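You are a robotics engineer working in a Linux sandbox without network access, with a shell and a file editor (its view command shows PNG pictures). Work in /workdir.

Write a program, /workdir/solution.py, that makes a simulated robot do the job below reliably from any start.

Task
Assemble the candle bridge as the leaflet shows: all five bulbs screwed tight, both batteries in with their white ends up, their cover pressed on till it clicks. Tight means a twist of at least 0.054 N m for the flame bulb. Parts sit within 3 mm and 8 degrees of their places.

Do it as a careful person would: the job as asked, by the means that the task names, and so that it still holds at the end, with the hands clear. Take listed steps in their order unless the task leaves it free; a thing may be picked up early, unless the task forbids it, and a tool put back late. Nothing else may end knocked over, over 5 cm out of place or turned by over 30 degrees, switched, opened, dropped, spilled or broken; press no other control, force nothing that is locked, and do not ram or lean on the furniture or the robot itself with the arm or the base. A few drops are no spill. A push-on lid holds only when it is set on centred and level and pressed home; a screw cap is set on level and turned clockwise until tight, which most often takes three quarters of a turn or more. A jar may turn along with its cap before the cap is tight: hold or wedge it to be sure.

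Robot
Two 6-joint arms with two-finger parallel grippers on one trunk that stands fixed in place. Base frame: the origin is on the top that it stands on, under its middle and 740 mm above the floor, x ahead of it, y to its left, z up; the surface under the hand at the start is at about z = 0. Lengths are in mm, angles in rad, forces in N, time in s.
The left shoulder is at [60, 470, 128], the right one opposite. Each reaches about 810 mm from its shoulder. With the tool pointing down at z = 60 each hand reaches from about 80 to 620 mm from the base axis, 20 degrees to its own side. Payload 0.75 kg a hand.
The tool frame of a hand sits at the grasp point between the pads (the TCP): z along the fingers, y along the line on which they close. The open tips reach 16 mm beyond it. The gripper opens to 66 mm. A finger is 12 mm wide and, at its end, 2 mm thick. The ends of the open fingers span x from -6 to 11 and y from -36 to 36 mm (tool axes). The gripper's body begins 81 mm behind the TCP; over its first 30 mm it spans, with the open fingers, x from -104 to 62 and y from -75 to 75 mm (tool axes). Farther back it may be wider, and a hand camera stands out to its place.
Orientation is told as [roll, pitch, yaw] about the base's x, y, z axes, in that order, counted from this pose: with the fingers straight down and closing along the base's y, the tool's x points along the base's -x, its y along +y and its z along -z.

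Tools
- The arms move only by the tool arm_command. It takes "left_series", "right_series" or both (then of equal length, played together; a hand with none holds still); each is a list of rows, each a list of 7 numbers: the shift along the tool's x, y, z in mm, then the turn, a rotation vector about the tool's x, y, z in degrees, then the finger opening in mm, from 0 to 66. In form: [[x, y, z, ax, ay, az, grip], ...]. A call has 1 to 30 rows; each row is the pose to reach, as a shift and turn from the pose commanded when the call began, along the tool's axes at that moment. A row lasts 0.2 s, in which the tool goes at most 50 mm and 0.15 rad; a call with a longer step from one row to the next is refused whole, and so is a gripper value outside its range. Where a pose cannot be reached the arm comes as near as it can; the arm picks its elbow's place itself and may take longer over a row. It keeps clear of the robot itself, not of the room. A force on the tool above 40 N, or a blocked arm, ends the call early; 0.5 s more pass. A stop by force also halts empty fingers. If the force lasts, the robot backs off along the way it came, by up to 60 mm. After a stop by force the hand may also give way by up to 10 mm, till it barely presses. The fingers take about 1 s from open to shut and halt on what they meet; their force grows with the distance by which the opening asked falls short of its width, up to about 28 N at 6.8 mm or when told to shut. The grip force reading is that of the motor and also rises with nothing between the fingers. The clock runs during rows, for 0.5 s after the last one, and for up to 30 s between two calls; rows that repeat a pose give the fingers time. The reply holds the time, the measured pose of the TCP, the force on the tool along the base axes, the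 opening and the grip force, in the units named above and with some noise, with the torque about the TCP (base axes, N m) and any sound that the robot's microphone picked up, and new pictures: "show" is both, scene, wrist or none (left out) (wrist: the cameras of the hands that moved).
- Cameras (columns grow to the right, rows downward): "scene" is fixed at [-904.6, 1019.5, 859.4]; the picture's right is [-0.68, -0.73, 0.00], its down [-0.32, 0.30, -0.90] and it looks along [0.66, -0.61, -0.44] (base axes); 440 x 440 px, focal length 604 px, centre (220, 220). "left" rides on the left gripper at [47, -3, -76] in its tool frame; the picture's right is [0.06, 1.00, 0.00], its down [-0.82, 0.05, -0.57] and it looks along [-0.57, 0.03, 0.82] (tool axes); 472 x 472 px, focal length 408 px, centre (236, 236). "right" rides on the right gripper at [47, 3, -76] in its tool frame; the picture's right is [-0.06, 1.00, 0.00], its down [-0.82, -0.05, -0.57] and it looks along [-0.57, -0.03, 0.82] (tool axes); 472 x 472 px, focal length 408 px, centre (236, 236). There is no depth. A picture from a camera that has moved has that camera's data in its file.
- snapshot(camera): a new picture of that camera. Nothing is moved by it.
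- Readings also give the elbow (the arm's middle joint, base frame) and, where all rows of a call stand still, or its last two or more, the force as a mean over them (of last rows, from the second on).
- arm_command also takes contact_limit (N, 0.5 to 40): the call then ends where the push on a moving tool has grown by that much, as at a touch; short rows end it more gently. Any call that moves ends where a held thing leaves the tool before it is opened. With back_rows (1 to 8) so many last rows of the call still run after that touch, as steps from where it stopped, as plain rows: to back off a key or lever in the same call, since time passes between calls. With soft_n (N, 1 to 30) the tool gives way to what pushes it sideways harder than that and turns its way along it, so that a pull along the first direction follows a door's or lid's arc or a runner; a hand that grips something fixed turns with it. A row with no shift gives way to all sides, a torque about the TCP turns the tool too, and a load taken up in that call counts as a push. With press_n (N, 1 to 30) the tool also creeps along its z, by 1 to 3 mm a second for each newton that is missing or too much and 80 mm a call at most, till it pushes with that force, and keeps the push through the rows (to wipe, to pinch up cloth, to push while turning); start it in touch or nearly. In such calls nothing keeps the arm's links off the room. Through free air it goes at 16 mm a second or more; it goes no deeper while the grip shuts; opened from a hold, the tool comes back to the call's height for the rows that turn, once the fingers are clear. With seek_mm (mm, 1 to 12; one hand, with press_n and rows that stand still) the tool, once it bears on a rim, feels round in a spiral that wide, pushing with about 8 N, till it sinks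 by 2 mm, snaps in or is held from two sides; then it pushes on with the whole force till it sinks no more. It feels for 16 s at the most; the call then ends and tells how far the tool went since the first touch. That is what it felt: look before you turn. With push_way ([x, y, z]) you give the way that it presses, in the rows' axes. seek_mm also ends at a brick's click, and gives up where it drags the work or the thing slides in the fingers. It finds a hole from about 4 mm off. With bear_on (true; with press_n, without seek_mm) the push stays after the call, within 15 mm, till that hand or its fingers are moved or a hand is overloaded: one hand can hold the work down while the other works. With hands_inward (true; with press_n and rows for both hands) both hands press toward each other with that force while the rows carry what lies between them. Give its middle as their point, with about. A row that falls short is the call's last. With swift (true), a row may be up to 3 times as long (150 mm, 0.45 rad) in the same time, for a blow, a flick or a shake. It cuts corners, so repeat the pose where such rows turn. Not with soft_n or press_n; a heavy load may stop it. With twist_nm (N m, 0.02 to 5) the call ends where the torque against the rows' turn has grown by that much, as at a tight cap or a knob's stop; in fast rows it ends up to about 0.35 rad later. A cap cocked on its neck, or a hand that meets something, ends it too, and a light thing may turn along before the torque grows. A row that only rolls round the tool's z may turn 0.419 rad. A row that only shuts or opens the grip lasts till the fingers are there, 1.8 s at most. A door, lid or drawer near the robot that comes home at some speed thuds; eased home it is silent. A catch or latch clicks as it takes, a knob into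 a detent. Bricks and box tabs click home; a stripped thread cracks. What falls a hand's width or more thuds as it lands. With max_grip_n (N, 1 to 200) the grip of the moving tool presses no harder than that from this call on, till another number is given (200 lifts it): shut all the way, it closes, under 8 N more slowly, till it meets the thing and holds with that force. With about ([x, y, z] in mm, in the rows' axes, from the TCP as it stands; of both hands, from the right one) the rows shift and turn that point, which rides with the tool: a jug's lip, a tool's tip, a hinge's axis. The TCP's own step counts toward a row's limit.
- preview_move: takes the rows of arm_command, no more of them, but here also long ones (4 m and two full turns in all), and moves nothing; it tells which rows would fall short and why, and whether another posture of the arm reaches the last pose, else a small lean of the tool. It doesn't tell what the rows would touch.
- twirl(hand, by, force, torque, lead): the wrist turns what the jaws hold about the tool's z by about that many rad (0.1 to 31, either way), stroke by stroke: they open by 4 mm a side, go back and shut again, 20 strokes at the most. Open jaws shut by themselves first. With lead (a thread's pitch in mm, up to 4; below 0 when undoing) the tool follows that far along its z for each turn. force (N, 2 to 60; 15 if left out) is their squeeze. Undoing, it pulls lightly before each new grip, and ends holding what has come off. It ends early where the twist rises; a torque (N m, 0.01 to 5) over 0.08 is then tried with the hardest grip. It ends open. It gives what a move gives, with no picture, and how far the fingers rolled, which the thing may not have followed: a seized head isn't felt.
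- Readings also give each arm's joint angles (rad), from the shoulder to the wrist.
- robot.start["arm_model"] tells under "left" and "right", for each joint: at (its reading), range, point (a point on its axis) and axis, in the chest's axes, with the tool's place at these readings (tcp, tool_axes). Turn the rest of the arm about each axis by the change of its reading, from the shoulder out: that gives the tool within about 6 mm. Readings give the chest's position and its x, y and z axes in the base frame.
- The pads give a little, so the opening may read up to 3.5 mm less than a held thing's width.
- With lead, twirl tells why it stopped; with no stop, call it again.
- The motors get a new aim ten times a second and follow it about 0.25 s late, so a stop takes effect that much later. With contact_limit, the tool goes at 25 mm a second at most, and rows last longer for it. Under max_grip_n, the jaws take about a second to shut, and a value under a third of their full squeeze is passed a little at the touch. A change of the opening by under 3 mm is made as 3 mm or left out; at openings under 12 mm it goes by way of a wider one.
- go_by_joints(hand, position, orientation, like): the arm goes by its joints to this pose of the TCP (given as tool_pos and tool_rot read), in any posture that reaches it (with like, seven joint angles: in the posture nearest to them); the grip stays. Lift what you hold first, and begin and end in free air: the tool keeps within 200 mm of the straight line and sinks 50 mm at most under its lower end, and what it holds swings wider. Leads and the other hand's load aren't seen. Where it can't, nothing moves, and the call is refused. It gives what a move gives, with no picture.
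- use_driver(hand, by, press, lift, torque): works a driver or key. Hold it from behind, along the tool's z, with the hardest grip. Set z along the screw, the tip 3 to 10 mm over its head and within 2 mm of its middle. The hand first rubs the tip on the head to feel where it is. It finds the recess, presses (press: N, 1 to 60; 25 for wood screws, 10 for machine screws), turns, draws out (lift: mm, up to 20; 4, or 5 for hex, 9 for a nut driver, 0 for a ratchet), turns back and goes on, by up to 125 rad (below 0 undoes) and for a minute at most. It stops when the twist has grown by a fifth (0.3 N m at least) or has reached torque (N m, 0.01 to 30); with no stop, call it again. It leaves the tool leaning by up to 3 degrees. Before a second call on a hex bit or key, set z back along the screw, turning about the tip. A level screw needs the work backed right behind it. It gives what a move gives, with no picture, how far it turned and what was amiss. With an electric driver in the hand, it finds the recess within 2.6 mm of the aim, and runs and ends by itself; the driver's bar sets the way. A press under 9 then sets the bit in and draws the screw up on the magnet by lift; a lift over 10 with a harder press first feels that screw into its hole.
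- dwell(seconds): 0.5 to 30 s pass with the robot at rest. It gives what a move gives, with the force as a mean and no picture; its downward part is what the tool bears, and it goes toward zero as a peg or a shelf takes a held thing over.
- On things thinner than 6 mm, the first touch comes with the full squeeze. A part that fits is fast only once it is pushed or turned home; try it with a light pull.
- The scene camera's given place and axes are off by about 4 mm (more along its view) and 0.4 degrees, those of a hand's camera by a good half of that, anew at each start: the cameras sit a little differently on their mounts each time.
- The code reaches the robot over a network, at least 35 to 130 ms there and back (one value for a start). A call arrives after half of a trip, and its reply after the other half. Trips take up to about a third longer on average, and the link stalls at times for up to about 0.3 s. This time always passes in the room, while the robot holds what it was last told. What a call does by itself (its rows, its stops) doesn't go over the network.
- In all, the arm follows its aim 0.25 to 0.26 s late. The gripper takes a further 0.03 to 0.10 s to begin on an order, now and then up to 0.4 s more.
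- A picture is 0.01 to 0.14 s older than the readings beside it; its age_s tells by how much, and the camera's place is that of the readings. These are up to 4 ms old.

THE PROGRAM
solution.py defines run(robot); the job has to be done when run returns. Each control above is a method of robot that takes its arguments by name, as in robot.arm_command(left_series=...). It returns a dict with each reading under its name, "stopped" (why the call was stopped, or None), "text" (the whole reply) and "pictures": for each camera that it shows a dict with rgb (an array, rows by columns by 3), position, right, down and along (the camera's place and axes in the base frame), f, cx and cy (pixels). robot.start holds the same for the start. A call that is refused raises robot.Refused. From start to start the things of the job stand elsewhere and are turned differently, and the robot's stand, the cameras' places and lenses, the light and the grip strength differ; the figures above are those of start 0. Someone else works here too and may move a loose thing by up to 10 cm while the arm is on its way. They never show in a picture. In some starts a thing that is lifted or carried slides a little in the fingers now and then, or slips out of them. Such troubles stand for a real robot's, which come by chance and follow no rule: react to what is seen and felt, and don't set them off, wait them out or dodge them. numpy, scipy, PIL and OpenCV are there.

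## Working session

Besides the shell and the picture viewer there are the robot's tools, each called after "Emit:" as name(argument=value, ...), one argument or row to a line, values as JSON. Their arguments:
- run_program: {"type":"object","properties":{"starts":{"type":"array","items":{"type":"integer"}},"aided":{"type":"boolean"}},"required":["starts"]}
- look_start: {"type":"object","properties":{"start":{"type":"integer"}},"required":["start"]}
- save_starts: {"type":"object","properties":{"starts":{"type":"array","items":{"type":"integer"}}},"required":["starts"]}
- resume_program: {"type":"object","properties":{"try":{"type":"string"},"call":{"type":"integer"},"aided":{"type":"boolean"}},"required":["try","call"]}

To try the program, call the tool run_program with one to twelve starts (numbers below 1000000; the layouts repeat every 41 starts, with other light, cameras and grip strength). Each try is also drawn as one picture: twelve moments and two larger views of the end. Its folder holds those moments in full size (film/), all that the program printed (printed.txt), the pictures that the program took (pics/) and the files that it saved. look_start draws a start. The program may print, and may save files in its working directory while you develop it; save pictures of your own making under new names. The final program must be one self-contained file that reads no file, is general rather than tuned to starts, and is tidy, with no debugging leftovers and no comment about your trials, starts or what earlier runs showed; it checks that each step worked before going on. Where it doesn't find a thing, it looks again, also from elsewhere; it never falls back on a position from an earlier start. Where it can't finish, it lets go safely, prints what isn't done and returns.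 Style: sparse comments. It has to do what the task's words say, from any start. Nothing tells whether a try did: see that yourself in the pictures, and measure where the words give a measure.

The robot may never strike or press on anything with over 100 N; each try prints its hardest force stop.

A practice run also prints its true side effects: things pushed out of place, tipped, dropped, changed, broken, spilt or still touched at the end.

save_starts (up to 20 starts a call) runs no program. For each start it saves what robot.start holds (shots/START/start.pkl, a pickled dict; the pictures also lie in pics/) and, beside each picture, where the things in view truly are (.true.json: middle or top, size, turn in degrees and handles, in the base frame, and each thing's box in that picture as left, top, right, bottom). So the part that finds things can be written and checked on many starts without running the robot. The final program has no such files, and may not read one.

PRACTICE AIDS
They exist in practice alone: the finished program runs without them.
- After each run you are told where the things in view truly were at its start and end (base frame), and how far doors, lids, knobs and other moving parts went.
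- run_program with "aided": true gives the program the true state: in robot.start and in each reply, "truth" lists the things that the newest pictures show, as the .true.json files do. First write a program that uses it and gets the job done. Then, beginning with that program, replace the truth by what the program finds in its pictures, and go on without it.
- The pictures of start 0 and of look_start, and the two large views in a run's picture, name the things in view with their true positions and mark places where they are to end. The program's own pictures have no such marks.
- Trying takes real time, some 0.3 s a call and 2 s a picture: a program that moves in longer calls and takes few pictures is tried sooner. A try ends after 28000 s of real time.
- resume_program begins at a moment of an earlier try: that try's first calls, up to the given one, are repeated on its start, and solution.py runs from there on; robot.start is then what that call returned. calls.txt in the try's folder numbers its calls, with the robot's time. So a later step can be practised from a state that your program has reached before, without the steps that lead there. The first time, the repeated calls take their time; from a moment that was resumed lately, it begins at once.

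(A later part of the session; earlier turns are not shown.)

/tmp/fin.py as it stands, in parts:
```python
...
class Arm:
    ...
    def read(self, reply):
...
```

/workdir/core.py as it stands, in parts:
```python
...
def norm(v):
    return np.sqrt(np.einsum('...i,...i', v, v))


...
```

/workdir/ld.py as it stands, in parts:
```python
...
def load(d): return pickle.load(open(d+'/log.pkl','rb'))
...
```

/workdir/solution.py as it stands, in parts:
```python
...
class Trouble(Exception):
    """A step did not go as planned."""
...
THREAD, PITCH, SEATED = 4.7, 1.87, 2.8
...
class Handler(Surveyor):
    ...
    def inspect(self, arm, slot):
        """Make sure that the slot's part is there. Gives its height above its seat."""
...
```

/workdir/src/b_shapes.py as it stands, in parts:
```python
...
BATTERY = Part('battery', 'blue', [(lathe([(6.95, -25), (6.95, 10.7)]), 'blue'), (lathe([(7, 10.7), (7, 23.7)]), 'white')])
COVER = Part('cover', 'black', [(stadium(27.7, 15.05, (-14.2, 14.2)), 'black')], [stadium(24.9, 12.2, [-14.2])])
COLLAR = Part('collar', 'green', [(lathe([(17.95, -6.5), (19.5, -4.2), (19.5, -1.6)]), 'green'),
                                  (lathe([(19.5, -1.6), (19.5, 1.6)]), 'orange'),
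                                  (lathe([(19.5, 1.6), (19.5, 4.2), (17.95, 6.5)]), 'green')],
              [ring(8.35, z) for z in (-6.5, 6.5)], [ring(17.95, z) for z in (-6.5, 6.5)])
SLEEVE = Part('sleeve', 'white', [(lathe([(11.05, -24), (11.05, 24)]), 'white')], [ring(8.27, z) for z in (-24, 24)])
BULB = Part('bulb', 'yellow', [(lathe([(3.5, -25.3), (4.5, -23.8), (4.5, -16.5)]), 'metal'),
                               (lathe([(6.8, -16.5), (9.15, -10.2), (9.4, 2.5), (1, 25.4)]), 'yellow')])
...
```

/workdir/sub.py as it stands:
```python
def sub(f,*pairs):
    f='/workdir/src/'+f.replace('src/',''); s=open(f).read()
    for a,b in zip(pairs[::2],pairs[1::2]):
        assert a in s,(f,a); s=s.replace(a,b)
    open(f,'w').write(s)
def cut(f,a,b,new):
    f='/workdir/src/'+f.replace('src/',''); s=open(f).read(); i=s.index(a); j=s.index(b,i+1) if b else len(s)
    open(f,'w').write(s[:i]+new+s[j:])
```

Emit:
run_program(
  starts=[146,160,150,133,123,128],
  aided=true,
)

```text
start 146: the program ran to its end; ended at 1228 s after 674 calls; force stops 0; side effects: none; picture: runs/039_start146/film.png
truly, at the start (base frame, mm): candle bridge middle [194.0, -63.0, 64.0], turned 58.0 degrees; candle collar middle [187.0, 203.0, 15.0], turned -80.0 degrees; candle sleeve middle [379.0, 127.0, 32.0], turned -87.0 degrees; candle collar middle [193.0, 271.0, 15.0], turned -45.0 degrees; candle sleeve middle [329.0, 171.0, 32.0], turned 19.0 degrees; candle collar middle [16.0, 343.0, 7.0], turned -83.0 degrees; candle sleeve middle [234.0, 424.0, 11.0], turned 3.0 degrees; candle collar middle [392.0, 270.0, 15.0], turned -154.0 degrees; candle sleeve middle [247.0, 304.0, 32.0], turned 103.0 degrees; candle collar middle [374.0, 348.0, 15.0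], turned -24.0 degrees; candle sleeve middle [401.0, 198.0, 32.0], turned 28.0 degrees; battery middle [230.0, -307.0, 33.0], turned -125.0 degrees; battery middle [390.0, -425.0, 33.0], turned 78.0 degrees; flame bulb middle [173.0, -313.0, 34.0], turned 55.0 degrees; flame bulb middle [186.0, -452.0, 34.0], turned -156.0 degrees; flame bulb middle [296.0, -368.0, 34.0], turned -5.0 degrees
truly, at the end (base frame, mm): candle bridge middle [251.0, -90.0, 64.0], turned 16.0 degrees; candle collar middle [350.0, -30.0, 37.0], turned 63.0 degrees; candle sleeve middle [350.0, -29.0, 67.0], turned -95.0 degrees; candle collar middle [296.0, -46.0, 55.0], turned -138.0 degrees; candle sleeve middle [189.0, -77.0, 85.0], turned -21.0 degrees; candle collar middle [243.0, -62.0, 73.0], turned 158.0 degrees; candle sleeve middle [243.0, -61.0, 103.0], turned -100.0 degrees; candle collar middle [136.0, -93.0, 37.0], turned -153.0 degrees; candle sleeve middle [297.0, -45.0, 85.0], turned -136.0 degrees; candle collar middle [190.0, -77.0, 55.0], turned 58.0 degrees; candle sleeve middle [136.0, -93.0, 67.0], turned -13.0 degrees; flame bulb middle [243.0, -61.0, 145.0], turned -173.0 degrees; flame bulb middle [189.0, -77.0, 127.0], turned 104.0 degrees; flame bulb middle [297.0, -45.0, 127.0], turned -32.0 degrees; flame bulb middle [350.0, -29.0, 109.0], turned -73.0 degrees; flame bulb middle [136.0, -93.0, 109.0], turned 101.0 degrees
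The candle bridge is assembled.

start 160: the program ran to its end; ended at 1170 s after 651 calls; force stops 0; side effects: none; picture: runs/039_start160/film.png
truly, at the start (base frame, mm): candle bridge middle [352.0, -42.0, 64.0], turned 81.0 degrees; candle collar middle [217.0, 308.0, 15.0], turned -162.0 degrees; candle sleeve middle [377.0, 363.0, 32.0], turned 157.0 degrees; candle collar middle [245.0, 240.0, 15.0], turned -90.0 degrees; candle sleeve middle [470.0, 309.0, 32.0], turned 139.0 degrees; candle collar middle [169.0, 185.0, 11.0], turned -168.0 degrees; candle sleeve middle [267.0, 153.0, 32.0], turned 86.0 degrees; candle sleeve middle [258.0, 369.0, 32.0], turned -12.0 degrees; candle collar middle [319.0, 344.0, 15.0], turned 140.0 degrees; candle sleeve middle [453.0, 222.0, 32.0], turned -128.0 degrees; battery middle [447.0, -386.0, 33.0], turned 52.0 degrees; battery middle [340.0, -234.0, 33.0], turned -77.0 degrees; flame bulb middle [230.0, -463.0, 34.0], turned -48.0 degrees; flame bulb middle [292.0, -380.0, 34.0], turned 141.0 degrees; flame bulb middle [475.0, -318.0, 34.0], turned -4.0 degrees; battery cover middle [407.0, -447.0, 22.0], turned -127.0 degrees
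truly, at the end (base frame, mm): candle bridge middle [247.0, -92.0, 64.0], turned 18.0 degrees; candle collar middle [291.0, -47.0, 55.0], turned 74.0 degrees; candle sleeve middle [291.0, -47.0, 85.0], turned 9.0 degrees; candle collar middle [344.0, -30.0, 37.0], turned 29.0 degrees; candle sleeve middle [344.0, -30.0, 67.0], turned 97.0 degrees; candle collar middle [184.0, -81.0, 55.0], turned 70.0 degrees; candle sleeve middle [185.0, -81.0, 85.0], turned 130.0 degrees; candle collar middle [131.0, -98.0, 37.0], turned 162.0 degrees; candle sleeve middle [238.0, -64.0, 103.0], turned 83.0 degrees; candle collar middle [238.0, -64.0, 73.0], turned -177.0 degrees; candle sleeve middle [131.0, -98.0, 67.0], turned 167.0 degrees; flame bulb middle [345.0, -30.0, 109.0], turned -90.0 degrees; flame bulb middle [291.0, -47.0, 127.0], turned -11.0 degrees; flame bulb middle [238.0, -64.0, 145.0], turned 69.0 degrees; flame bulb middle [185.0, -81.0, 127.0], turned -178.0 degrees; battery cover middle [258.0, -127.0, 56.0], turned 17.0 degrees
The candle bridge is assembled.

start 150: the program ran to its end; ended at 1166 s after 651 calls; force stops 0; side effects: none; picture: runs/039_start150/film.png
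truly, at the start (base frame, mm): candle bridge middle [337.0, -59.0, 64.0], turned -54.0 degrees; candle collar middle [159.0, 257.0, 11.0], turned 75.0 degrees; candle sleeve middle [346.0, 426.0, 11.0], turned 177.0 degrees; candle collar middle [201.0, 174.0, 15.0], turned 7.0 degrees; candle sleeve middle [418.0, 205.0, 32.0], turned -89.0 degrees; candle collar middle [185.0, 383.0, 15.0], turned -111.0 degrees; candle sleeve middle [458.0, 192.0, 32.0], turned 104.0 degrees; candle collar middle [347.0, 135.0, 15.0], turned -163.0 degrees; candle sleeve middle [430.0, 366.0, 32.0], turned 31.0 degrees; candle collar middle [296.0, 220.0, 15.0], turned 87.0 degrees; candle sleeve middle [430.0, 150.0, 32.0], turned -91.0 degrees; battery middle [439.0, -469.0, 33.0], turned 27.0 degrees; battery middle [296.0, -279.0, 33.0], turned 141.0 degrees; flame bulb middle [191.0, -294.0, 34.0], turned -177.0 degrees; flame bulb middle [205.0, -249.0, 34.0], turned 18.0 degrees; flame bulb middle [153.0, -363.0, 26.0], turned 178.0 degrees
truly, at the end (base frame, mm): candle bridge middle [244.0, -92.0, 64.0], turned 13.0 degrees; candle collar middle [291.0, -50.0, 55.0], turned -37.0 degrees; candle sleeve middle [237.0, -63.0, 103.0], turned -43.0 degrees; candle collar middle [346.0, -38.0, 37.0], turned 65.0 degrees; candle sleeve middle [128.0, -88.0, 67.0], turned -150.0 degrees; candle collar middle [236.0, -63.0, 73.0], turned 35.0 degrees; candle sleeve middle [183.0, -75.0, 85.0], turned 135.0 degrees; candle collar middle [183.0, -76.0, 55.0], turned -2.0 degrees; candle sleeve middle [346.0, -37.0, 67.0], turned -18.0 degrees; candle collar middle [128.0, -88.0, 37.0], turned 19.0 degrees; candle sleeve middle [291.0, -50.0, 85.0], turned -118.0 degrees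; flame bulb middle [182.0, -75.0, 127.0], turned 177.0 degrees; flame bulb middle [346.0, -37.0, 109.0], turned -16.0 degrees; flame bulb middle [237.0, -62.0, 145.0], turned -91.0 degrees; flame bulb middle [291.0, -50.0, 127.0], turned -146.0 degrees; flame bulb middle [128.0, -88.0, 109.0], turned -113.0 degrees
The candle bridge is assembled.

start 133: the program ran to its end; ended at 1199 s after 650 calls; force stops 0; side effects: none; picture: runs/039_start133/film.png
truly, at the start (base frame, mm): candle bridge middle [222.0, -8.0, 64.0], turned 145.0 degrees; candle collar middle [31.0, 172.0, 7.0], turned 110.0 degrees; candle sleeve middle [324.0, 137.0, 11.0], turned 177.0 degrees; candle collar middle [34.0, 335.0, 7.0], turned -143.0 degrees; candle sleeve middle [244.0, 233.0, 32.0], turned -39.0 degrees; candle collar middle [98.0, 234.0, 7.0], turned -9.0 degrees; candle sleeve middle [416.0, 293.0, 32.0], turned 29.0 degrees; candle collar middle [296.0, 361.0, 15.0], turned -75.0 degrees; candle sleeve middle [386.0, 245.0, 32.0], turned -95.0 degrees; candle sleeve middle [396.0, 342.0, 32.0], turned -4.0 degrees; battery middle [354.0, -410.0, 33.0], turned -144.0 degrees; battery middle [275.0, -391.0, 33.0], turned 116.0 degrees; flame bulb middle [172.0, -288.0, 34.0], turned 0.0 degrees; flame bulb middle [125.0, -173.0, 26.0], turned -174.0 degrees; flame bulb middle [132.0, -219.0, 34.0], turned -25.0 degrees; flame bulb middle [373.0, -368.0, 34.0], turned 21.0 degrees
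truly, at the end (base frame, mm): candle bridge middle [231.0, -30.0, 64.0], turned -167.0 degrees; candle collar middle [347.0, -35.0, 37.0], turned -133.0 degrees; candle sleeve middle [238.0, -60.0, 103.0], turned 6.0 degrees; candle collar middle [238.0, -60.0, 73.0], turned 64.0 degrees; candle sleeve middle [347.0, -34.0, 67.0], turned 171.0 degrees; candle collar middle [184.0, -72.0, 55.0], turned 158.0 degrees; candle sleeve middle [184.0, -72.0, 85.0], turned -23.0 degrees; candle collar middle [292.0, -46.0, 55.0], turned 89.0 degrees; candle sleeve middle [292.0, -47.0, 85.0], turned -163.0 degrees; candle collar middle [129.0, -84.0, 37.0], turned -64.0 degrees; candle sleeve middle [128.0, -85.0, 67.0], turned -41.0 degrees; flame bulb middle [183.0, -72.0, 127.0], turned 53.0 degrees; flame bulb middle [347.0, -34.0, 109.0], turned 84.0 degrees; flame bulb middle [293.0, -47.0, 127.0], turned -86.0 degrees; flame bulb middle [129.0, -85.0, 109.0], turned -99.0 degrees; flame bulb middle [238.0, -60.0, 145.0], turned -2.0 degrees
The candle bridge is assembled.

start 123: the program ran to its end; ended at 1288 s after 683 calls; force stops 0; side effects: none; picture: runs/039_start123/film.png
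truly, at the start (base frame, mm): candle bridge middle [213.0, -21.0, 64.0], turned -23.0 degrees; candle collar middle [127.0, 204.0, 14.0], turned -168.0 degrees; candle sleeve middle [400.0, 220.0, 32.0], turned -13.0 degrees; candle collar middle [54.0, 263.0, 7.0], turned 93.0 degrees; candle sleeve middle [398.0, 345.0, 32.0], turned 56.0 degrees; candle collar middle [175.0, 354.0, 15.0], turned -15.0 degrees; candle collar middle [294.0, 156.0, 15.0], turned -54.0 degrees; candle collar middle [247.0, 248.0, 15.0], turned 47.0 degrees; candle sleeve middle [207.0, 177.0, 32.0], turned -102.0 degrees; battery middle [251.0, -220.0, 25.0], turned -24.0 degrees; battery middle [235.0, -434.0, 33.0], turned -152.0 degrees; flame bulb middle [109.0, -181.0, 9.0], turned -176.0 degrees; flame bulb middle [186.0, -443.0, 34.0], turned 111.0 degrees; flame bulb middle [371.0, -456.0, 34.0], turned 33.0 degrees; flame bulb middle [307.0, -238.0, 34.0], turned 54.0 degrees; battery cover middle [307.0, -466.0, 22.0], turned -164.0 degrees
truly, at the end (base frame, mm): candle bridge middle [235.0, -31.0, 64.0], turned -164.0 degrees; candle collar middle [296.0, -44.0, 55.0], turned -78.0 degrees; candle sleeve middle [350.0, -28.0, 67.0], turned -79.0 degrees; candle collar middle [189.0, -75.0, 55.0], turned -16.0 degrees; candle sleeve middle [297.0, -44.0, 85.0], turned 136.0 degrees; candle collar middle [243.0, -59.0, 73.0], turned 142.0 degrees; candle sleeve middle [243.0, -59.0, 103.0], turned 113.0 degrees; candle collar middle [351.0, -28.0, 37.0], turned 46.0 degrees; candle sleeve middle [189.0, -75.0, 85.0], turned 0.0 degrees; candle collar middle [136.0, -91.0, 37.0], turned 4.0 degrees; candle sleeve middle [135.0, -90.0, 67.0], turned 107.0 degrees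; flame bulb middle [189.0, -75.0, 127.0], turned 38.0 degrees; flame bulb middle [350.0, -28.0, 109.0], turned 35.0 degrees; flame bulb middle [243.0, -59.0, 145.0], turned -120.0 degrees; flame bulb middle [297.0, -44.0, 127.0], turned 72.0 degrees; flame bulb middle [135.0, -91.0, 109.0], turned -29.0 degrees
The candle bridge is assembled.

start 128: the program ran to its end; ended at 1272 s after 685 calls; force stops 0; side effects: none; picture: runs/039_start128/film.png
truly, at the start (base frame, mm): candle bridge middle [317.0, -45.0, 64.0], turned -88.0 degrees; candle collar middle [240.0, 196.0, 15.0], turned 83.0 degrees; candle sleeve middle [425.0, 412.0, 11.0], turned -179.0 degrees; candle sleeve middle [327.0, 143.0, 32.0], turned 73.0 degrees; candle collar middle [184.0, 279.0, 15.0], turned -121.0 degrees; candle sleeve middle [444.0, 198.0, 32.0], turned -160.0 degrees; candle collar middle [485.0, 279.0, 13.0], turned -41.0 degrees; candle sleeve middle [299.0, 375.0, 32.0], turned -19.0 degrees; candle collar middle [347.0, 206.0, 15.0], turned -26.0 degrees; candle sleeve middle [284.0, 264.0, 32.0], turned -25.0 degrees; battery middle [406.0, -273.0, 33.0], turned -95.0 degrees; battery middle [443.0, -307.0, 33.0], turned -36.0 degrees; flame bulb middle [181.0, -221.0, 26.0], turned -175.0 degrees; flame bulb middle [211.0, -449.0, 34.0], turned -43.0 degrees; flame bulb middle [169.0, -308.0, 17.0], turned -88.0 degrees; flame bulb middle [347.0, -277.0, 34.0], turned -61.0 degrees
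truly, at the end (base frame, mm): candle bridge middle [237.0, -30.0, 64.0], turned -162.0 degrees; candle collar middle [352.0, -24.0, 37.0], turned -161.0 degrees; candle sleeve middle [246.0, -58.0, 103.0], turned 52.0 degrees; candle collar middle [299.0, -41.0, 55.0], turned 130.0 degrees; candle sleeve middle [352.0, -24.0, 67.0], turned 57.0 degrees; candle collar middle [246.0, -58.0, 73.0], turned 88.0 degrees; candle sleeve middle [140.0, -93.0, 67.0], turned 149.0 degrees; candle collar middle [193.0, -75.0, 55.0], turned -12.0 degrees; candle sleeve middle [193.0, -76.0, 85.0], turned 65.0 degrees; candle collar middle [140.0, -93.0, 37.0], turned 20.0 degrees; candle sleeve middle [299.0, -41.0, 85.0], turned 74.0 degrees; flame bulb middle [139.0, -93.0, 109.0], turned 46.0 degrees; flame bulb middle [193.0, -76.0, 127.0], turned 154.0 degrees; flame bulb middle [246.0, -58.0, 145.0], turned -135.0 degrees; flame bulb middle [352.0, -24.0, 109.0], turned -23.0 degrees; flame bulb middle [299.0, -41.0, 127.0], turned 173.0 degrees
The candle bridge is assembled.
```

```bash
cd /workdir && python3 rep.py 039 | cut -c1-220 | head -80; ls runs/039_start146; cat src/rec.py | head -60
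```

```text
== runs/039_start123 slots 18 real 1278.25 cpu 114.73 things 18
  91 [3 collar] gone collar [245.68 251.81 13.49] 0.0
  92 [3 collar] new collar [248.39 214.24 14.36] 1.0 0.9
  95 [3 collar] TROUBLE the collar is not where it was pick
  118 [4 collar] gone collar [248.39 214.24 14.36] 0.08
  119 [4 collar] new collar [250.62 181.72 13.78] 1.0 0.72
  122 [4 collar] TROUBLE the collar is not where it was pick
  258 [10 sleeve] down 5 [ 0.81 -0.06 5.74 0.03 -0.09 -0.1 ]
  276 [11 sleeve] down 5 [-2.78 -0.61 0.41 -0.42 -0.32 0. ]
  312 [13 bulb] lay down [ 270. -155. 9.4] [0.98 0.2 0. ]
== runs/039_start128 slots 18 real 1254.95 cpu 88.28 things 18
  31 [0 battery] load 0.96 72 [-0.22 -0.14 3.18 0.13 0.07 -0.01]
  221 [9 sleeve] STALLED
  227 [9 sleeve] STALLED
  359 [15 bulb] load 0.87 62 [-0.48 0.03 2.69 -0.21 0.41 0. ]
  362 [15 bulb] down 5 [ 0.28 0.44 4.16 0.28 -0.99 -0.13]
  400 [17 bulb] lay down [ 300. -155. 9.4] [0.99 0.13 0. ]
  401 [17 bulb] load 0.69 140 [ 3. -0.02 -0.21 0.1 2.74 0.71]
  413 [17 bulb] STALLED
== runs/039_start133 slots 18 real 1212.33 cpu 96.78 things 18
  170 [7 collar] STOP left left hand out of reach, approached as far as the arm can row 11 (row 11: the arm would meet the robot's body; short by 9.0 mm and 0.035 rad)
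  171 [7 collar] TROUBLE left hand out of reach, approached as far as the arm can follow
  275 [12 sleeve] at [ 1.97 -1.15 1.04 -0.83 -0.7 0.45] [-0.5 2. 6. ]
== runs/039_start146 slots 18 real 1220.47 cpu 93.37 things 18
  97 [3 collar] STALLED
  98 [3 collar] load 0.77 328 [-0.51 -0.03 -0.36 -1.47 15.73 1.05]
  139 [5 collar] new sleeve [415.45 552.58 11.61] -0.01 0.75
  166 [6 collar] load 0.68 317 [ 0.17 -0.07 0.98 0.24 4.36 -0.03]
  403 [17 bulb] lay down [ 360. -410. 17.4] [0.98 0.2 0. ]
  404 [17 bulb] load 0.85 145 [4.87 0. 3.4 0.32 0.35 0.49]
== runs/039_start150 slots 18 real 1161.16 cpu 84.83 things 18
  89 [3 collar] load 0.86 353 [ 1.11 -0.01 -2.82 0.05 -0.06 -0.24]
  158 [6 collar] load 0.68 311 [ 0.27 -0.07 0.05 0.67 4.03 -0.07]
  391 [17 bulb] TROUBLE the bulb is not where it was pick
  393 [17 bulb] new bulb [ 164.18 -364.66 25.91] 1.0 0.64
  399 [17 bulb] load 0.85 45 [-0.14 0.08 0.42 0.02 4.13 0.04]
== runs/039_start160 slots 18 real 1162.32 cpu 82.38 things 18
  131 [5 collar] gone collar [170.76 187.37 11.53] 0.0
  134 [5 collar] TROUBLE the collar is not where it was pick
  136 [5 collar] new collar [137.96 241.42 6.21] 1.0 0.96
  394 [17 bulb] lay down [ 405. -410. 17.4] [ 0.82 -0.58 0. ]
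calls.txt
dbg.txt
film
film.png
log.pkl
peek_01_bridge.png
peek_02_bridge.png
pics
printed.txt
solution.py
states.pkl


import pickle as _pickle, time as _time, traceback as _tb
class Recorder:
    def __init__(s, robot):
        s._r = robot; s.start = robot.start; s.Refused = robot.Refused; s.log = [('start', {}, robot.start)]; s.states = {}; s.first = 0
    def __getattr__(s, name):
        def call(**kw):
            try: o = getattr(s._r, name)(**kw)
            except s.Refused as e:
                s.log.append((name, kw, str(e))); raise
            s.log.append((name, kw, o)); return o
        return call
    def save(s):
        _pickle.dump(s.log, open('log.pkl', 'wb')); _pickle.dump(s.states, open('states.pkl', 'wb'))
np.set_printoptions(precision=2, suppress=True, linewidth=170)
def log(*a):
    with open('dbg.txt', 'a') as f:
        print(*[round(float(x), 2) if isinstance(x, (float, np.floating)) else x for x in a], file=f)
def session(robot, fn):
    robot = Recorder(robot); t = _time.time()
    try: fn(robot)
    except Exception: log(_tb.format_exc()); print(_tb.format_exc().splitlines()[-1])
    finally: robot.save(); log('real', _time.time() - t, 'cpu', _time.process_time())
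def checkpoint(s, robot):
    w = s.world; n = len(robot.log) - 1 + robot.first
    st = dict(arms=[(a.errors, a.command, a.opening, a.held and PARTS.index(a.held.part), a.hold) for a in s.arms], bridge=w.bridge, boards=w.boards, leaflet=w.leaflet,
              things=[(PARTS.index(t.part), t.pose) for t in w.things], seated={SLOTS.index(k): T for k, T in w.seated.items()}, call=n)
    robot.states[n] = st; log('CHECKPOINT', n)
def restore(s, robot):
    import base64
    st = _pickle.loads(base64.b64decode(STATE)); w = s.world; robot.first = st['call']
    for a, (e, c, o, held, hold) in zip(s.arms, st['arms']):
        a.tune(e); a.calibrated = True; a.ways = np.ones(6); a.command, a.opening, a.hold = c, o, hold
        a.held = None if held is None else Thing(PARTS[held], pose())
    w.bridge = st['bridge']; w.furnish(st['boards'], st['leaflet'])
    w.things = [Thing(PARTS[k], T) for k, T in st['things']]; w.seated = {SLOTS[k]: T for k, T in st['seated'].items()}
_peeks = []
def peek(cond, name, p, solids, hidden=None):
    if not cond or len(_peeks) > 60: return
    im = p.rgb[:, :, ::-1].astype(np.uint8).copy()
    X, u, n, own, other = p.contour(solids, p.hidden if hidden is None else hidden, 3)
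    if len(u):
        sh, cl = p.edges(u, n, own, other, 2.5)
        for a, e, c in zip(u, sh, cl): cv2.circle(im, tuple(np.int32(a * 16)), 10, (0, 255, 0) if abs(e) < .8 and c > .15 else (255, 0, 255), -1, 16, 4)
    _peeks.append(name); f = 'peek_%02d_%s.png' % (len(_peeks), name); cv2.imwrite(f, im); log('      peek', f)
```

View /workdir/runs/039_start146/film.png

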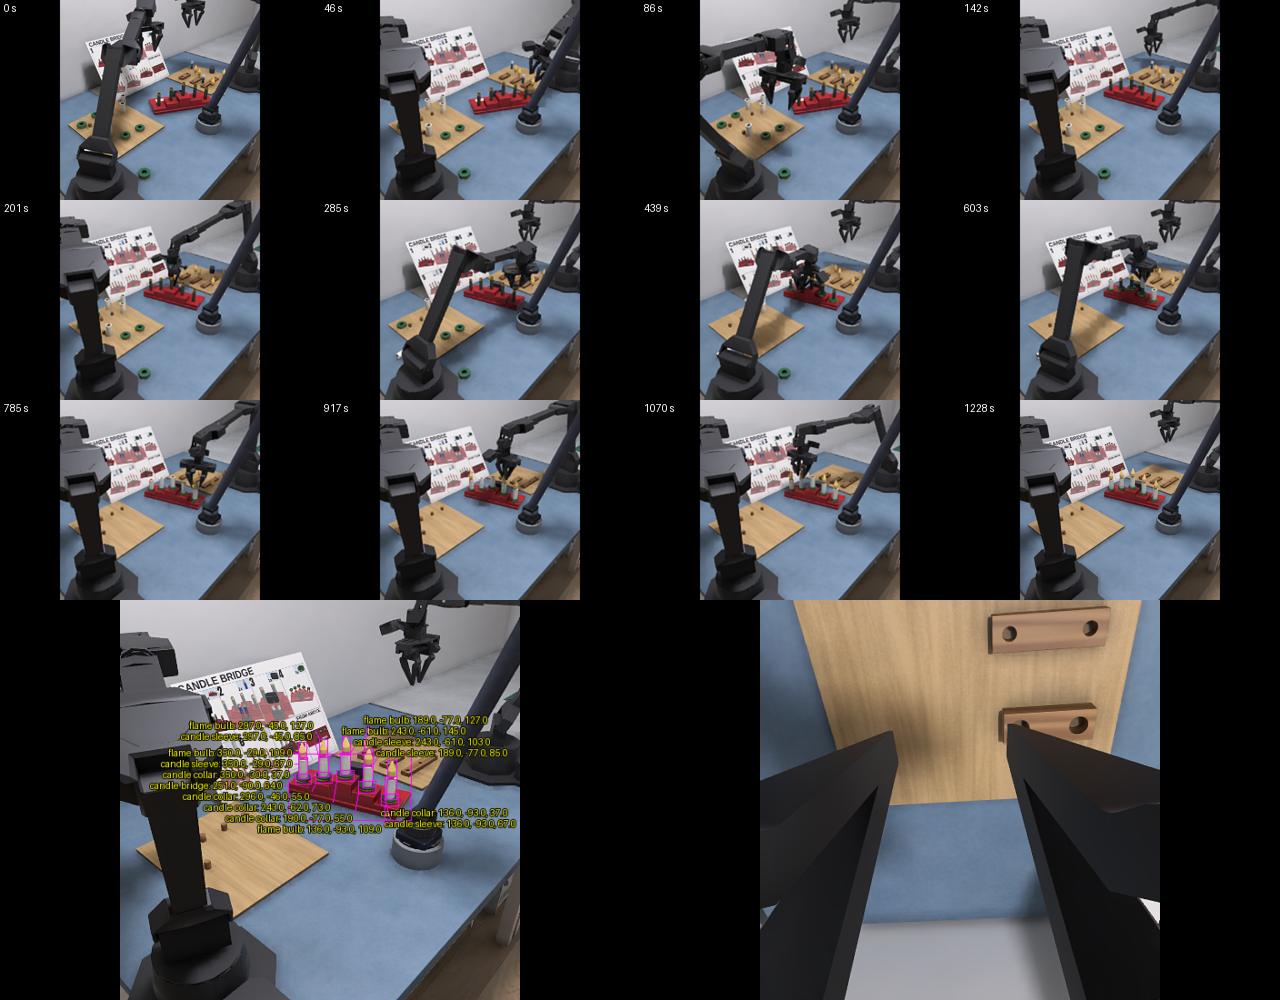

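View /workdir/start0/pics/000_scene.png

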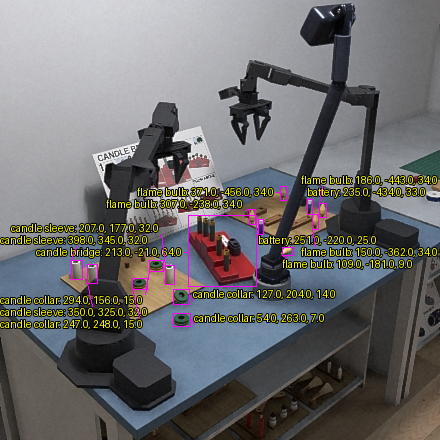

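```bash
cd /workdir && ls runs | head -20; ls pics v | head -40; cat src/x_close.py | head -30
```

```text
002_start1
005_start0
006_start0
007_start0
008_start0
009_start0
010_start1
011_start13
011_start14
011_start19
011_start2
011_start26
011_start3
011_start31
011_start37
011_start5
011_start8
013_start13
014_start1
014_start20
pics:

v:
a.png
m.png
def run(robot): session(robot, collect)
def collect(robot):
    s = Surveyor(robot); truth = robot.start['truth']
    pictures = s.calibrate()
    for arm in s.arms[::-1]: pictures += s.sweep(arm)
    s.find_furniture(pictures)
    log([T[:2, 3] for T, _ in s.world.boards], s.world.leaflet[:2, 3])
    _pickle.dump(([a.errors for a in s.arms], s.world.bridge, s.world.boards, s.world.leaflet), open('cal.pkl', 'wb'))
    kinds = {'battery': BATTERY, 'battery cover': COVER, 'candle collar': COLLAR, 'candle sleeve': SLEEVE, 'flame bulb': BULB}
    s.world.things = [Thing(kinds[t['name']], pose(t['centre'])) for t in truth if t['name'] in kinds]
    rng = np.random.default_rng(int(s.world.bridge[0, 3])); done = {}
    for th in s.world.things:
        done[th.part] = done.get(th.part, 0) + 1
        if done[th.part] > 2: continue
        arm = s.arms[int(th.at[1] < 0)]
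        for tilt in (-.35, .15):
            try: s.look(arm, th.at, 165, rng.uniform(-1.3, 1.3), tilt, margin=12)
            except Trouble as e: log(th.at, e)
```

```bash
cd /workdir && ls runs/039_start160/pics | head -30; cat > t50.py <<'E'
import pickle,numpy as np,cv2,glob
# pick pictures with most white from a run
best=[]
for f in glob.glob('runs/002_start1/pics/*.png')+glob.glob('runs/039_start160/pics/*.png'):
    im=cv2.imread(f)
    if im is None: continue
    best.append((((im.min(2)>170)&(np.ptp(im,axis=2)<25)).mean(),f))
best.sort(reverse=True); print(best[:6])
ims=[cv2.resize(cv2.imread(f),(640,640),interpolation=cv2.INTER_CUBIC) for _,f in best[:4]]
cv2.imwrite('v.png',np.vstack([np.hstack(ims[:2]),np.hstack(ims[2:])]))
E
python3 t50.py
```

```text
000_left.json
000_left.png
000_right.json
000_right.png
000_scene.json
000_scene.png
002_left.json
002_left.png
004_left.json
004_left.png
005_left.json
005_left.png
007_left.json
007_left.png
008_left.json
008_left.png
010_left.json
010_left.png
011_left.json
011_left.png
014_right.json
014_right.png
016_right.json
016_right.png
017_right.json
017_right.png
019_right.json
019_right.png
020_right.json
020_right.png
[(np.float64(0.2865134297520661), 'runs/002_start1/pics/000_scene.png'), (np.float64(0.26711074403906926), 'runs/039_start160/pics/663_right.png'), (np.float64(0.24015189600689457), 'runs/039_start160/pics/286_left.png'), (np.float64(0.23626472278081012), 'runs/039_start160/pics/028_right.png'), (np.float64(0.2308334530307383), 'runs/039_start160/pics/265_left.png'), (np.float64(0.22152847601264006), 'runs/039_start160/pics/654_right.png')]
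```

```bash
cd /workdir && cat > t50.py <<'E'
import numpy as np,cv2,glob,json
best=[]
for f in glob.glob('runs/039_start1[256]*/pics/0[0-3]*_[lr]*.json')+glob.glob('runs/03[45]_start*/pics/0[0-3]*_[lr]*.json'):
    d=json.load(open(f)); 
    if 'along' not in d: print(d.keys()); break
    p=np.array(d['position']); a=np.array(d['along']); t=np.array([560,0,120.])-p
    best.append((t@a/np.linalg.norm(t)+.3*a[0],f))
best.sort(reverse=True); print(best[:4])
ims=[cv2.resize(cv2.imread(f.replace('.json','.png')),(640,640),interpolation=cv2.INTER_CUBIC) for _,f in best[:4]]
cv2.imwrite('v.png',np.vstack([np.hstack(ims[:2]),np.hstack(ims[2:])]))
E
python3 t50.py
```

```text
[(np.float64(1.1783897805736157), 'runs/035_start39/pics/018_right.json'), (np.float64(1.1689407584928542), 'runs/035_start37/pics/018_right.json'), (np.float64(1.1666243632275572), 'runs/039_start160/pics/017_right.json'), (np.float64(1.1495827958032894), 'runs/034_start30/pics/018_right.json')]
```

View /workdir/v.png

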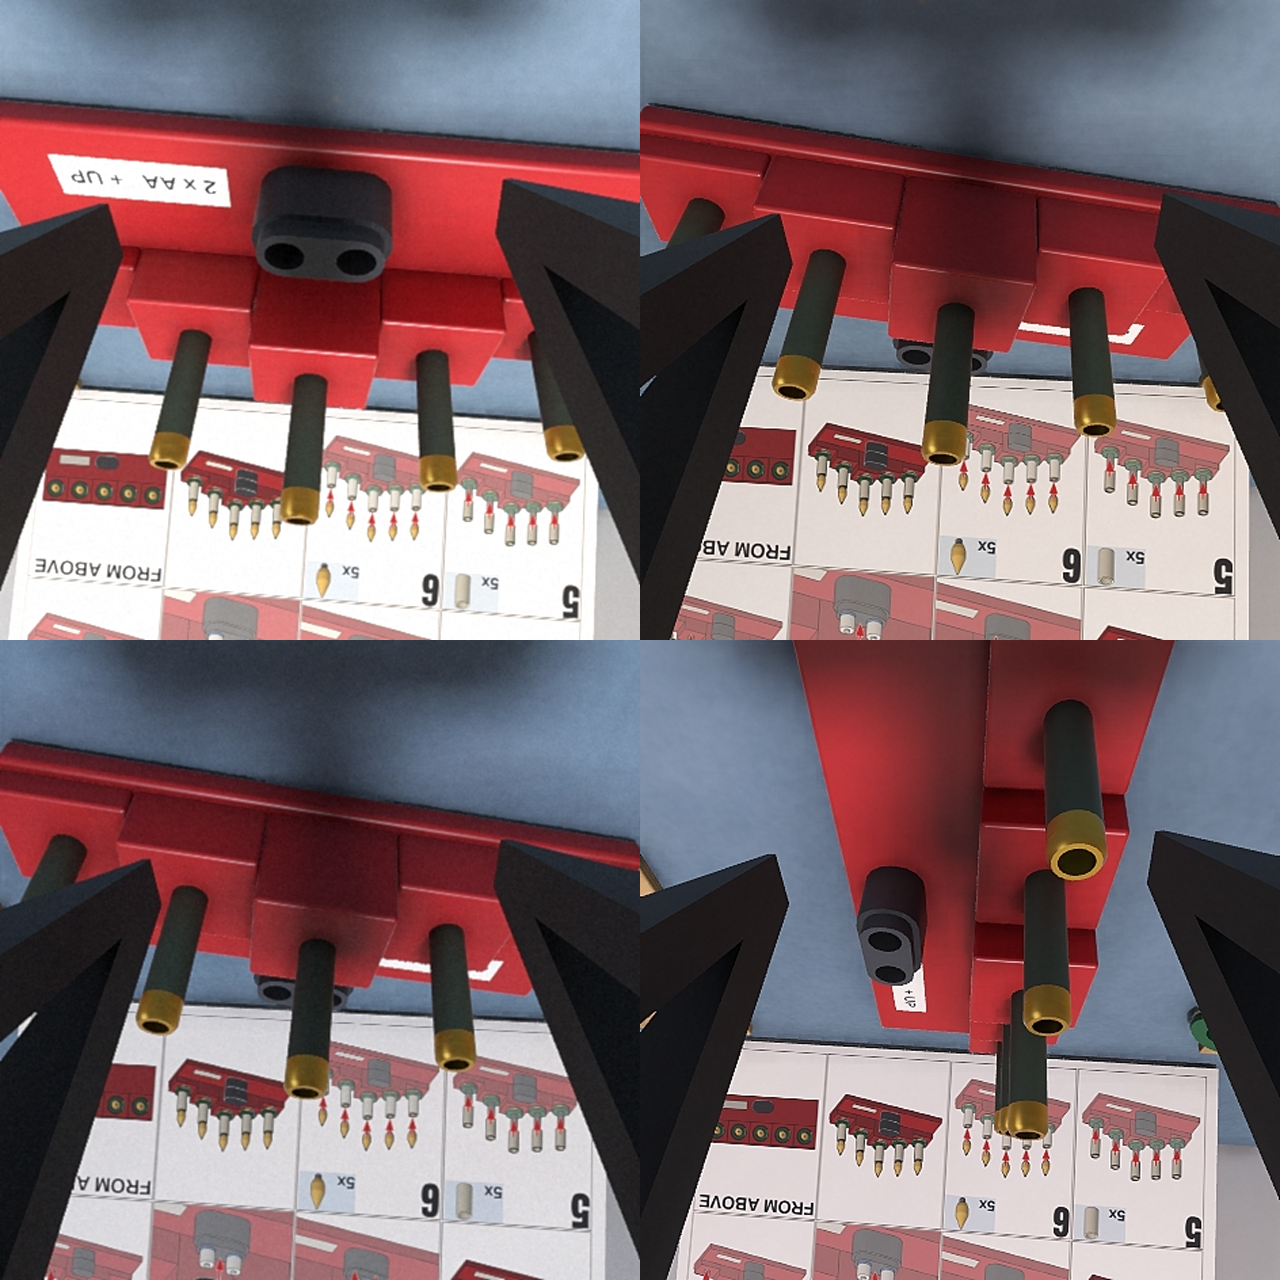

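```bash
cd /workdir && cat > unused.py <<'E'
import ast,sys,re,collections
src=open(sys.argv[1]).read(); t=ast.parse(src)
loads=collections.Counter(n.id for n in ast.walk(t) if isinstance(n,ast.Name) and isinstance(n.ctx,ast.Load))
attrs=collections.Counter(n.attr for n in ast.walk(t) if isinstance(n,ast.Attribute) and isinstance(n.ctx,ast.Load))
for n in t.body:
    names=[]
    if isinstance(n,(ast.FunctionDef,ast.ClassDef)): names=[n.name]
    elif isinstance(n,ast.Assign): names=[m.id for x in n.targets for m in ast.walk(x) if isinstance(m,ast.Name)]
    elif isinstance(n,(ast.Import,ast.ImportFrom)): names=[a.asname or a.name for a in n.names]
    for x in names:
        if not loads[x]: print('global unused',x)
    if isinstance(n,ast.ClassDef):
        for m in n.body:
            if isinstance(m,ast.FunctionDef) and not attrs[m.name] and not m.name.startswith('__'): print('method unused',n.name,m.name)
for n in ast.walk(t):
    if isinstance(n,ast.Attribute) and isinstance(n.ctx,ast.Store) and not attrs[n.attr]: print('attr unused',n.attr,n.lineno)
    if isinstance(n,ast.FunctionDef):
        L={m.id for m in ast.walk(n) if isinstance(m,ast.Name) and isinstance(m.ctx,ast.Load)}
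        S={m.id for m in ast.walk(n) if isinstance(m,ast.Name) and isinstance(m.ctx,ast.Store)}|{a.arg for a in n.args.args}
        for x in S-L-{'_','self'}: print('local unused',n.name,x)
E
python3 unused.py /tmp/fin.py; grep -n "log(" src/g_handle.py | grep -i -E "height|seat" ; cat runs/03[2-9]_start*/dbg.txt | grep -i -E "height" | head -5
```

```text
global unused PARTS
179:            log('    down', height, difference(arm.tool @ pose(tip), raised(T, slot.entry + height) @ pose(tip)) * [1, 1, 1, 57, 57, 57])
309:            log('NOTE not seen seated', height)
340:        log('haul', arm.side, world.bridge[:2, 3], heading(world.bridge[:, 0]) / DEG, '->', goal[:2, 3], heading(goal[:, 0]) / DEG, 'height', path[-1][2, 3], awkwardness(world.bridge), awkwardness(goal))
haul right [193.82 -62.92] 58.42 -> [252.76 -83.98] 15.0 height 6.0 9.07 2.13
haul right [239.28 -11.34] -154.67 -> [237.24 -26.02] -165.0 height 6.0 8.4 2.13
haul right [347.02 -59.13] -54.1 -> [252.76 -83.98] 15.0 height 6.0 26.14 2.13
haul left [296.7  -15.13] 52.73 -> [252.76 -83.98] 15.0 height 6.0 26.05 2.13
haul right [264.9  -65.03] -9.19 -> [252.76 -83.98] 15.0 height 6.0 5.35 2.13
```

```bash
cd /workdir && sed -n 286,335p src/g_handle.py; grep -h "NOTE\|reseat" runs/03[2-9]_start*/dbg.txt runs/02[89]_start*/dbg.txt | head; grep -n "PARTS" src/*.py | head
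```

```text
        """How far above its seat the slot's part is seen to be, or None if it is not seen there."""
        world, part, camera = self.world, slot.part, picture.camera
        T = world.bridge @ slot.pose
        solids = seen_from(camera, world.body, world.bridge)
        names = np.array(['any'] + [name for _, name in solids])[picture.paint(solids)[0]]
        covered = picture.mask(moved(inv(camera) @ T, part.solids)) & ~np.isin(names, ['hole'] + [name for _, name in part.solids])
        hidden = picture.hidden | grown(covered, 2)
        fit = best_fit(part.body, T, [(picture, camera, hidden)], [.6, .6, 6, .02, .02, .02], [raised(T, z) for z in (0, 5, 12)], enough=.6)
        total, count = filling(picture, part.body, fit.pose, hidden)
        log('    seen', part.name, '%.2f' % fit.score, fit.count, count, '%.2f' % (total / max(count, 1)), difference(fit.pose, T) * [1, 1, 1, 57, 57, 57])
        return fit.pose[2, 3] - T[2, 3] if fit.score > .3 and total > .3 * count else None

    def measure(self, arm, slot):
        """The lowest height at which the slot's part is seen, if need be from several sides, or None."""
        heights = []
        for yaw in (None, 0, 1.3, -1.3):
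            picture = arm.picture() if yaw is None else self.look(arm, apply(self.world.bridge, slot.pose[:3, 3]), 170, yaw, -.1)
            self.refit_bridge(picture)
            height = self.height_of(slot, picture)
            if height is not None:
                heights.append(height)
                if height < SEATED:
                    break
            log('NOTE not seen seated', height)
        return min(heights, default=None)

    def inspect(self, arm, slot):
        """Make sure that the slot's part is there. Gives its height above its seat."""
        height = self.measure(arm, slot)
        if height is None:
            del self.world.seated[slot]
            self.world.leads.append((slot.part, apply(self.world.bridge, slot.pose[:3, 3])))
            raise Trouble('the %s is not in its place' % slot.part.name)
        return height

    def reseat(self, arm, slot, height):
        """Take hold again of a part that was left too high, and work it down."""
        seat = self.world.bridge @ slot.pose
        _, spin, opening = Site(self.world, arm, raised(seat, height), slot, 35).best(arm.grasp)
        if spin is not None:
            T, arm.opening = seat @ arm.grasp.at(spin), opening
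            self.travel(arm, arm.joints_for(raised(T, height + 35)))
            arm.move(raised(T, height), 4)
            arm.grip(0, SQUEEZE[slot.part])
            self.lower(arm, slot, T)
            self.release(arm)

    def haul(self):
        """Move the bridge to where both hands reach all of it, if that gains enough."""
        world = self.world
NOTE binds
NOTE binds
NOTE binds
src/b_shapes.py:59:PARTS = BATTERY, COVER, COLLAR, SLEEVE, BULB
src/rec.py:27:    st = dict(arms=[(a.errors, a.command, a.opening, a.held and PARTS.index(a.held.part), a.hold) for a in s.arms], bridge=w.bridge, boards=w.boards, leaflet=w.leaflet,
src/rec.py:28:              things=[(PARTS.index(t.part), t.pose) for t in w.things], seated={SLOTS.index(k): T for k, T in w.seated.items()}, call=n)
src/rec.py:35:        a.held = None if held is None else Thing(PARTS[held], pose())
src/rec.py:37:    w.things = [Thing(PARTS[k], T) for k, T in st['things']]; w.seated = {SLOTS[k]: T for k, T in st['seated'].items()}
```

```bash
cd /workdir && cat > t51.py <<'E'
import glob,re,collections,numpy as np
D=collections.defaultdict(list)
for f in glob.glob('runs/02[89]_start*/dbg.txt')+glob.glob('runs/03*_start*/dbg.txt'):
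    for l in open(f):
        m=re.match(r'\s+seen (\w+) (\S+) (\d+) (\d+) (\S+) \[(.*)\]',l)
        if m: D[m[1]].append([float(m[2]),float(m[5])]+[float(x) for x in m[6].split()])
for k,v in D.items():
    v=np.array(v); print(k,len(v),'score min/5%',v[:,0].min(),np.percentile(v[:,0],5),'fill min',v[:,1].min(),'z',np.percentile(v[:,4],[0,5,50,95,100]).round(1))
E
python3 t51.py; sed -n 1,200p src/h_build.py | sed -n 118,160p
```

```text
battery 84 score min/5% 0.77 0.846 fill min 0.34 z [-1.9 -1.6 -0.8  0.7  1.3]
cover 42 score min/5% 0.53 0.57 fill min 0.35 z [0.  0.1 0.5 1.  1.2]
collar 207 score min/5% 0.44 0.51 fill min 0.55 z [-3.3 -0.6  0.3  0.9  2.2]
sleeve 200 score min/5% 0.7 0.9 fill min 0.41 z [-0.7 -0.4  0.2  1.   2.4]
bulb 199 score min/5% 0.48 0.56 fill min 0.58 z [-0.6 -0.   0.8  1.8  2.6]
            world.lose(things[0])
        raise Trouble('no %s can be taken' % slot.part.name)

    def place(self, arm, slot):
        """Put the held part in its slot and let go."""
        T = self.insert(arm, slot)
        if slot.part is COVER:
            self.press(arm, T)
        elif slot.part is not BULB:
            self.lower(arm, slot, T)
        self.world.seated[slot], arm.held = raised(slot.pose, THREAD * (slot.part is BULB)), None
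        if slot.part is BULB:
            self.start_thread(arm, slot)
        self.release(arm, 35 * (slot.part is not BULB or arm.grasp.lean != 0))

    def fit(self, slot):
        """Take one step toward filling the slot; tells whether it is done."""
        if slot not in self.world.seated:
            if self.worker.held is None:
                plan, direct = self.choose(slot)
                self.worker = plan.target.arm
                self.pick(plan)
                if not direct:
                    self.lay_down(plan.target)
                    return False
            self.place(self.worker, slot)
        if slot.part is BULB:
            self.worker = self.screw(self.worker, slot)
        height = self.inspect(self.worker, slot)
        if height > SEATED and slot.part not in (COVER, BULB):
            self.reseat(self.worker, slot, height)
            self.inspect(self.worker, slot)
        return True

    def persist(self, step, tries):
        """Repeat a step till it tells that it is done, putting things in order after each mishap."""
        for _ in range(tries):
            try:
                if self.trouble:
                    self.tidy_up()
                self.trouble = None
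                if step() is not False:
                    return
```

```bash
cd /workdir && cat > p49.py <<'E'
from sub import *
sub('h_build.py', """            self.inspect(self.worker, slot)
        return True""", """            height = self.inspect(self.worker, slot)
        if height > SEATED + 2:
            raise Trouble('the %s sits too high' % slot.part.name)
        return True""")
sub('b_shapes.py', "PARTS = BATTERY, COVER, COLLAR, SLEEVE, BULB\n", "PARTS = BATTERY, COVER, COLLAR, SLEEVE, BULB  #DEV\n")
E
python3 p49.py && python3 final.py && python3 unused.py solution.py && python3 -c "import solution" && grep -n "PARTS\|#DEV\|sits too high" solution.py; cat final.py | head -50; sed -n '/16 bulb/p' runs/035_start64/dbg.txt | head -3; python3 rep.py 035 | sed -n '/start64/,$p' | cut -c1-160 | head -30
```

```text
2017 lines; longest 159
1973:            raise Trouble('the %s sits too high' % slot.part.name)
"""Build the tidy program: python3 final.py [out]"""
import glob,re,sys,ast
text=''.join(open(f).read().rstrip('\n')+'\n\n\n' if False else open(f).read() for f in sorted(glob.glob('/workdir/src/[a-h]_*.py')))
out=[]
for line in text.split('\n'):
    s=line.strip()
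    if s.startswith(('log(','peek(','checkpoint(')) or s.endswith('#DEV') or s in('#PALETTE','#END'): continue
    if s.endswith('#DEDENT'): line=line[4:].replace('#DEDENT','').rstrip()
    out.append(line.rstrip())
text='\n'.join(out).strip('\n')+'\n'
text=re.sub(r'\n+(# -{5,})',r'\n\n\n\1',text)
text=re.sub(r'\n{4,}','\n\n\n',text)
ast.parse(text)
for bad in ('log(','peek','checkpoint','_tb','STATE','truth','open('):
    assert not re.search(r'(?<![\w.])'+re.escape(bad),text),bad
open(sys.argv[1] if len(sys.argv)>1 else '/workdir/solution.py','w').write(text)
print(len(text.split('\n')),'lines; longest',max(map(len,text.split('\n'))))
SLOT 16 bulb
== runs/035_start64 slots 18 real 1230.64 cpu 133.72 things 18
  36 [0 battery] down 5 [ 1.15 -1.72 -0.37 0.09 -0.43 0.1 ]
  57 [1 battery] load 0.70 64 [ 0.3 0.07 -1.29 0.05 -4.25 -0.04]
  132 [5 collar] load 0.74 297 [-0.34 0.06 3.01 -0.29 -5.11 0.45]
  384 [16 bulb] STALLED
  390 [16 bulb] STALLED
  396 [16 bulb] STALLED
  403 [16 bulb] STALLED
  409 [16 bulb] STALLED
  415 [16 bulb] STALLED
  422 [16 bulb] STALLED
  429 [16 bulb] STALLED
  435 [16 bulb] STALLED
  459 [17 bulb] lay down [ 360. -410. 17.4] [ 0.83 -0.55 0. ]
  464 [17 bulb] load 0.85 123 [-0.58 -0.09 2.95 -0.74 2. 0.74]
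```

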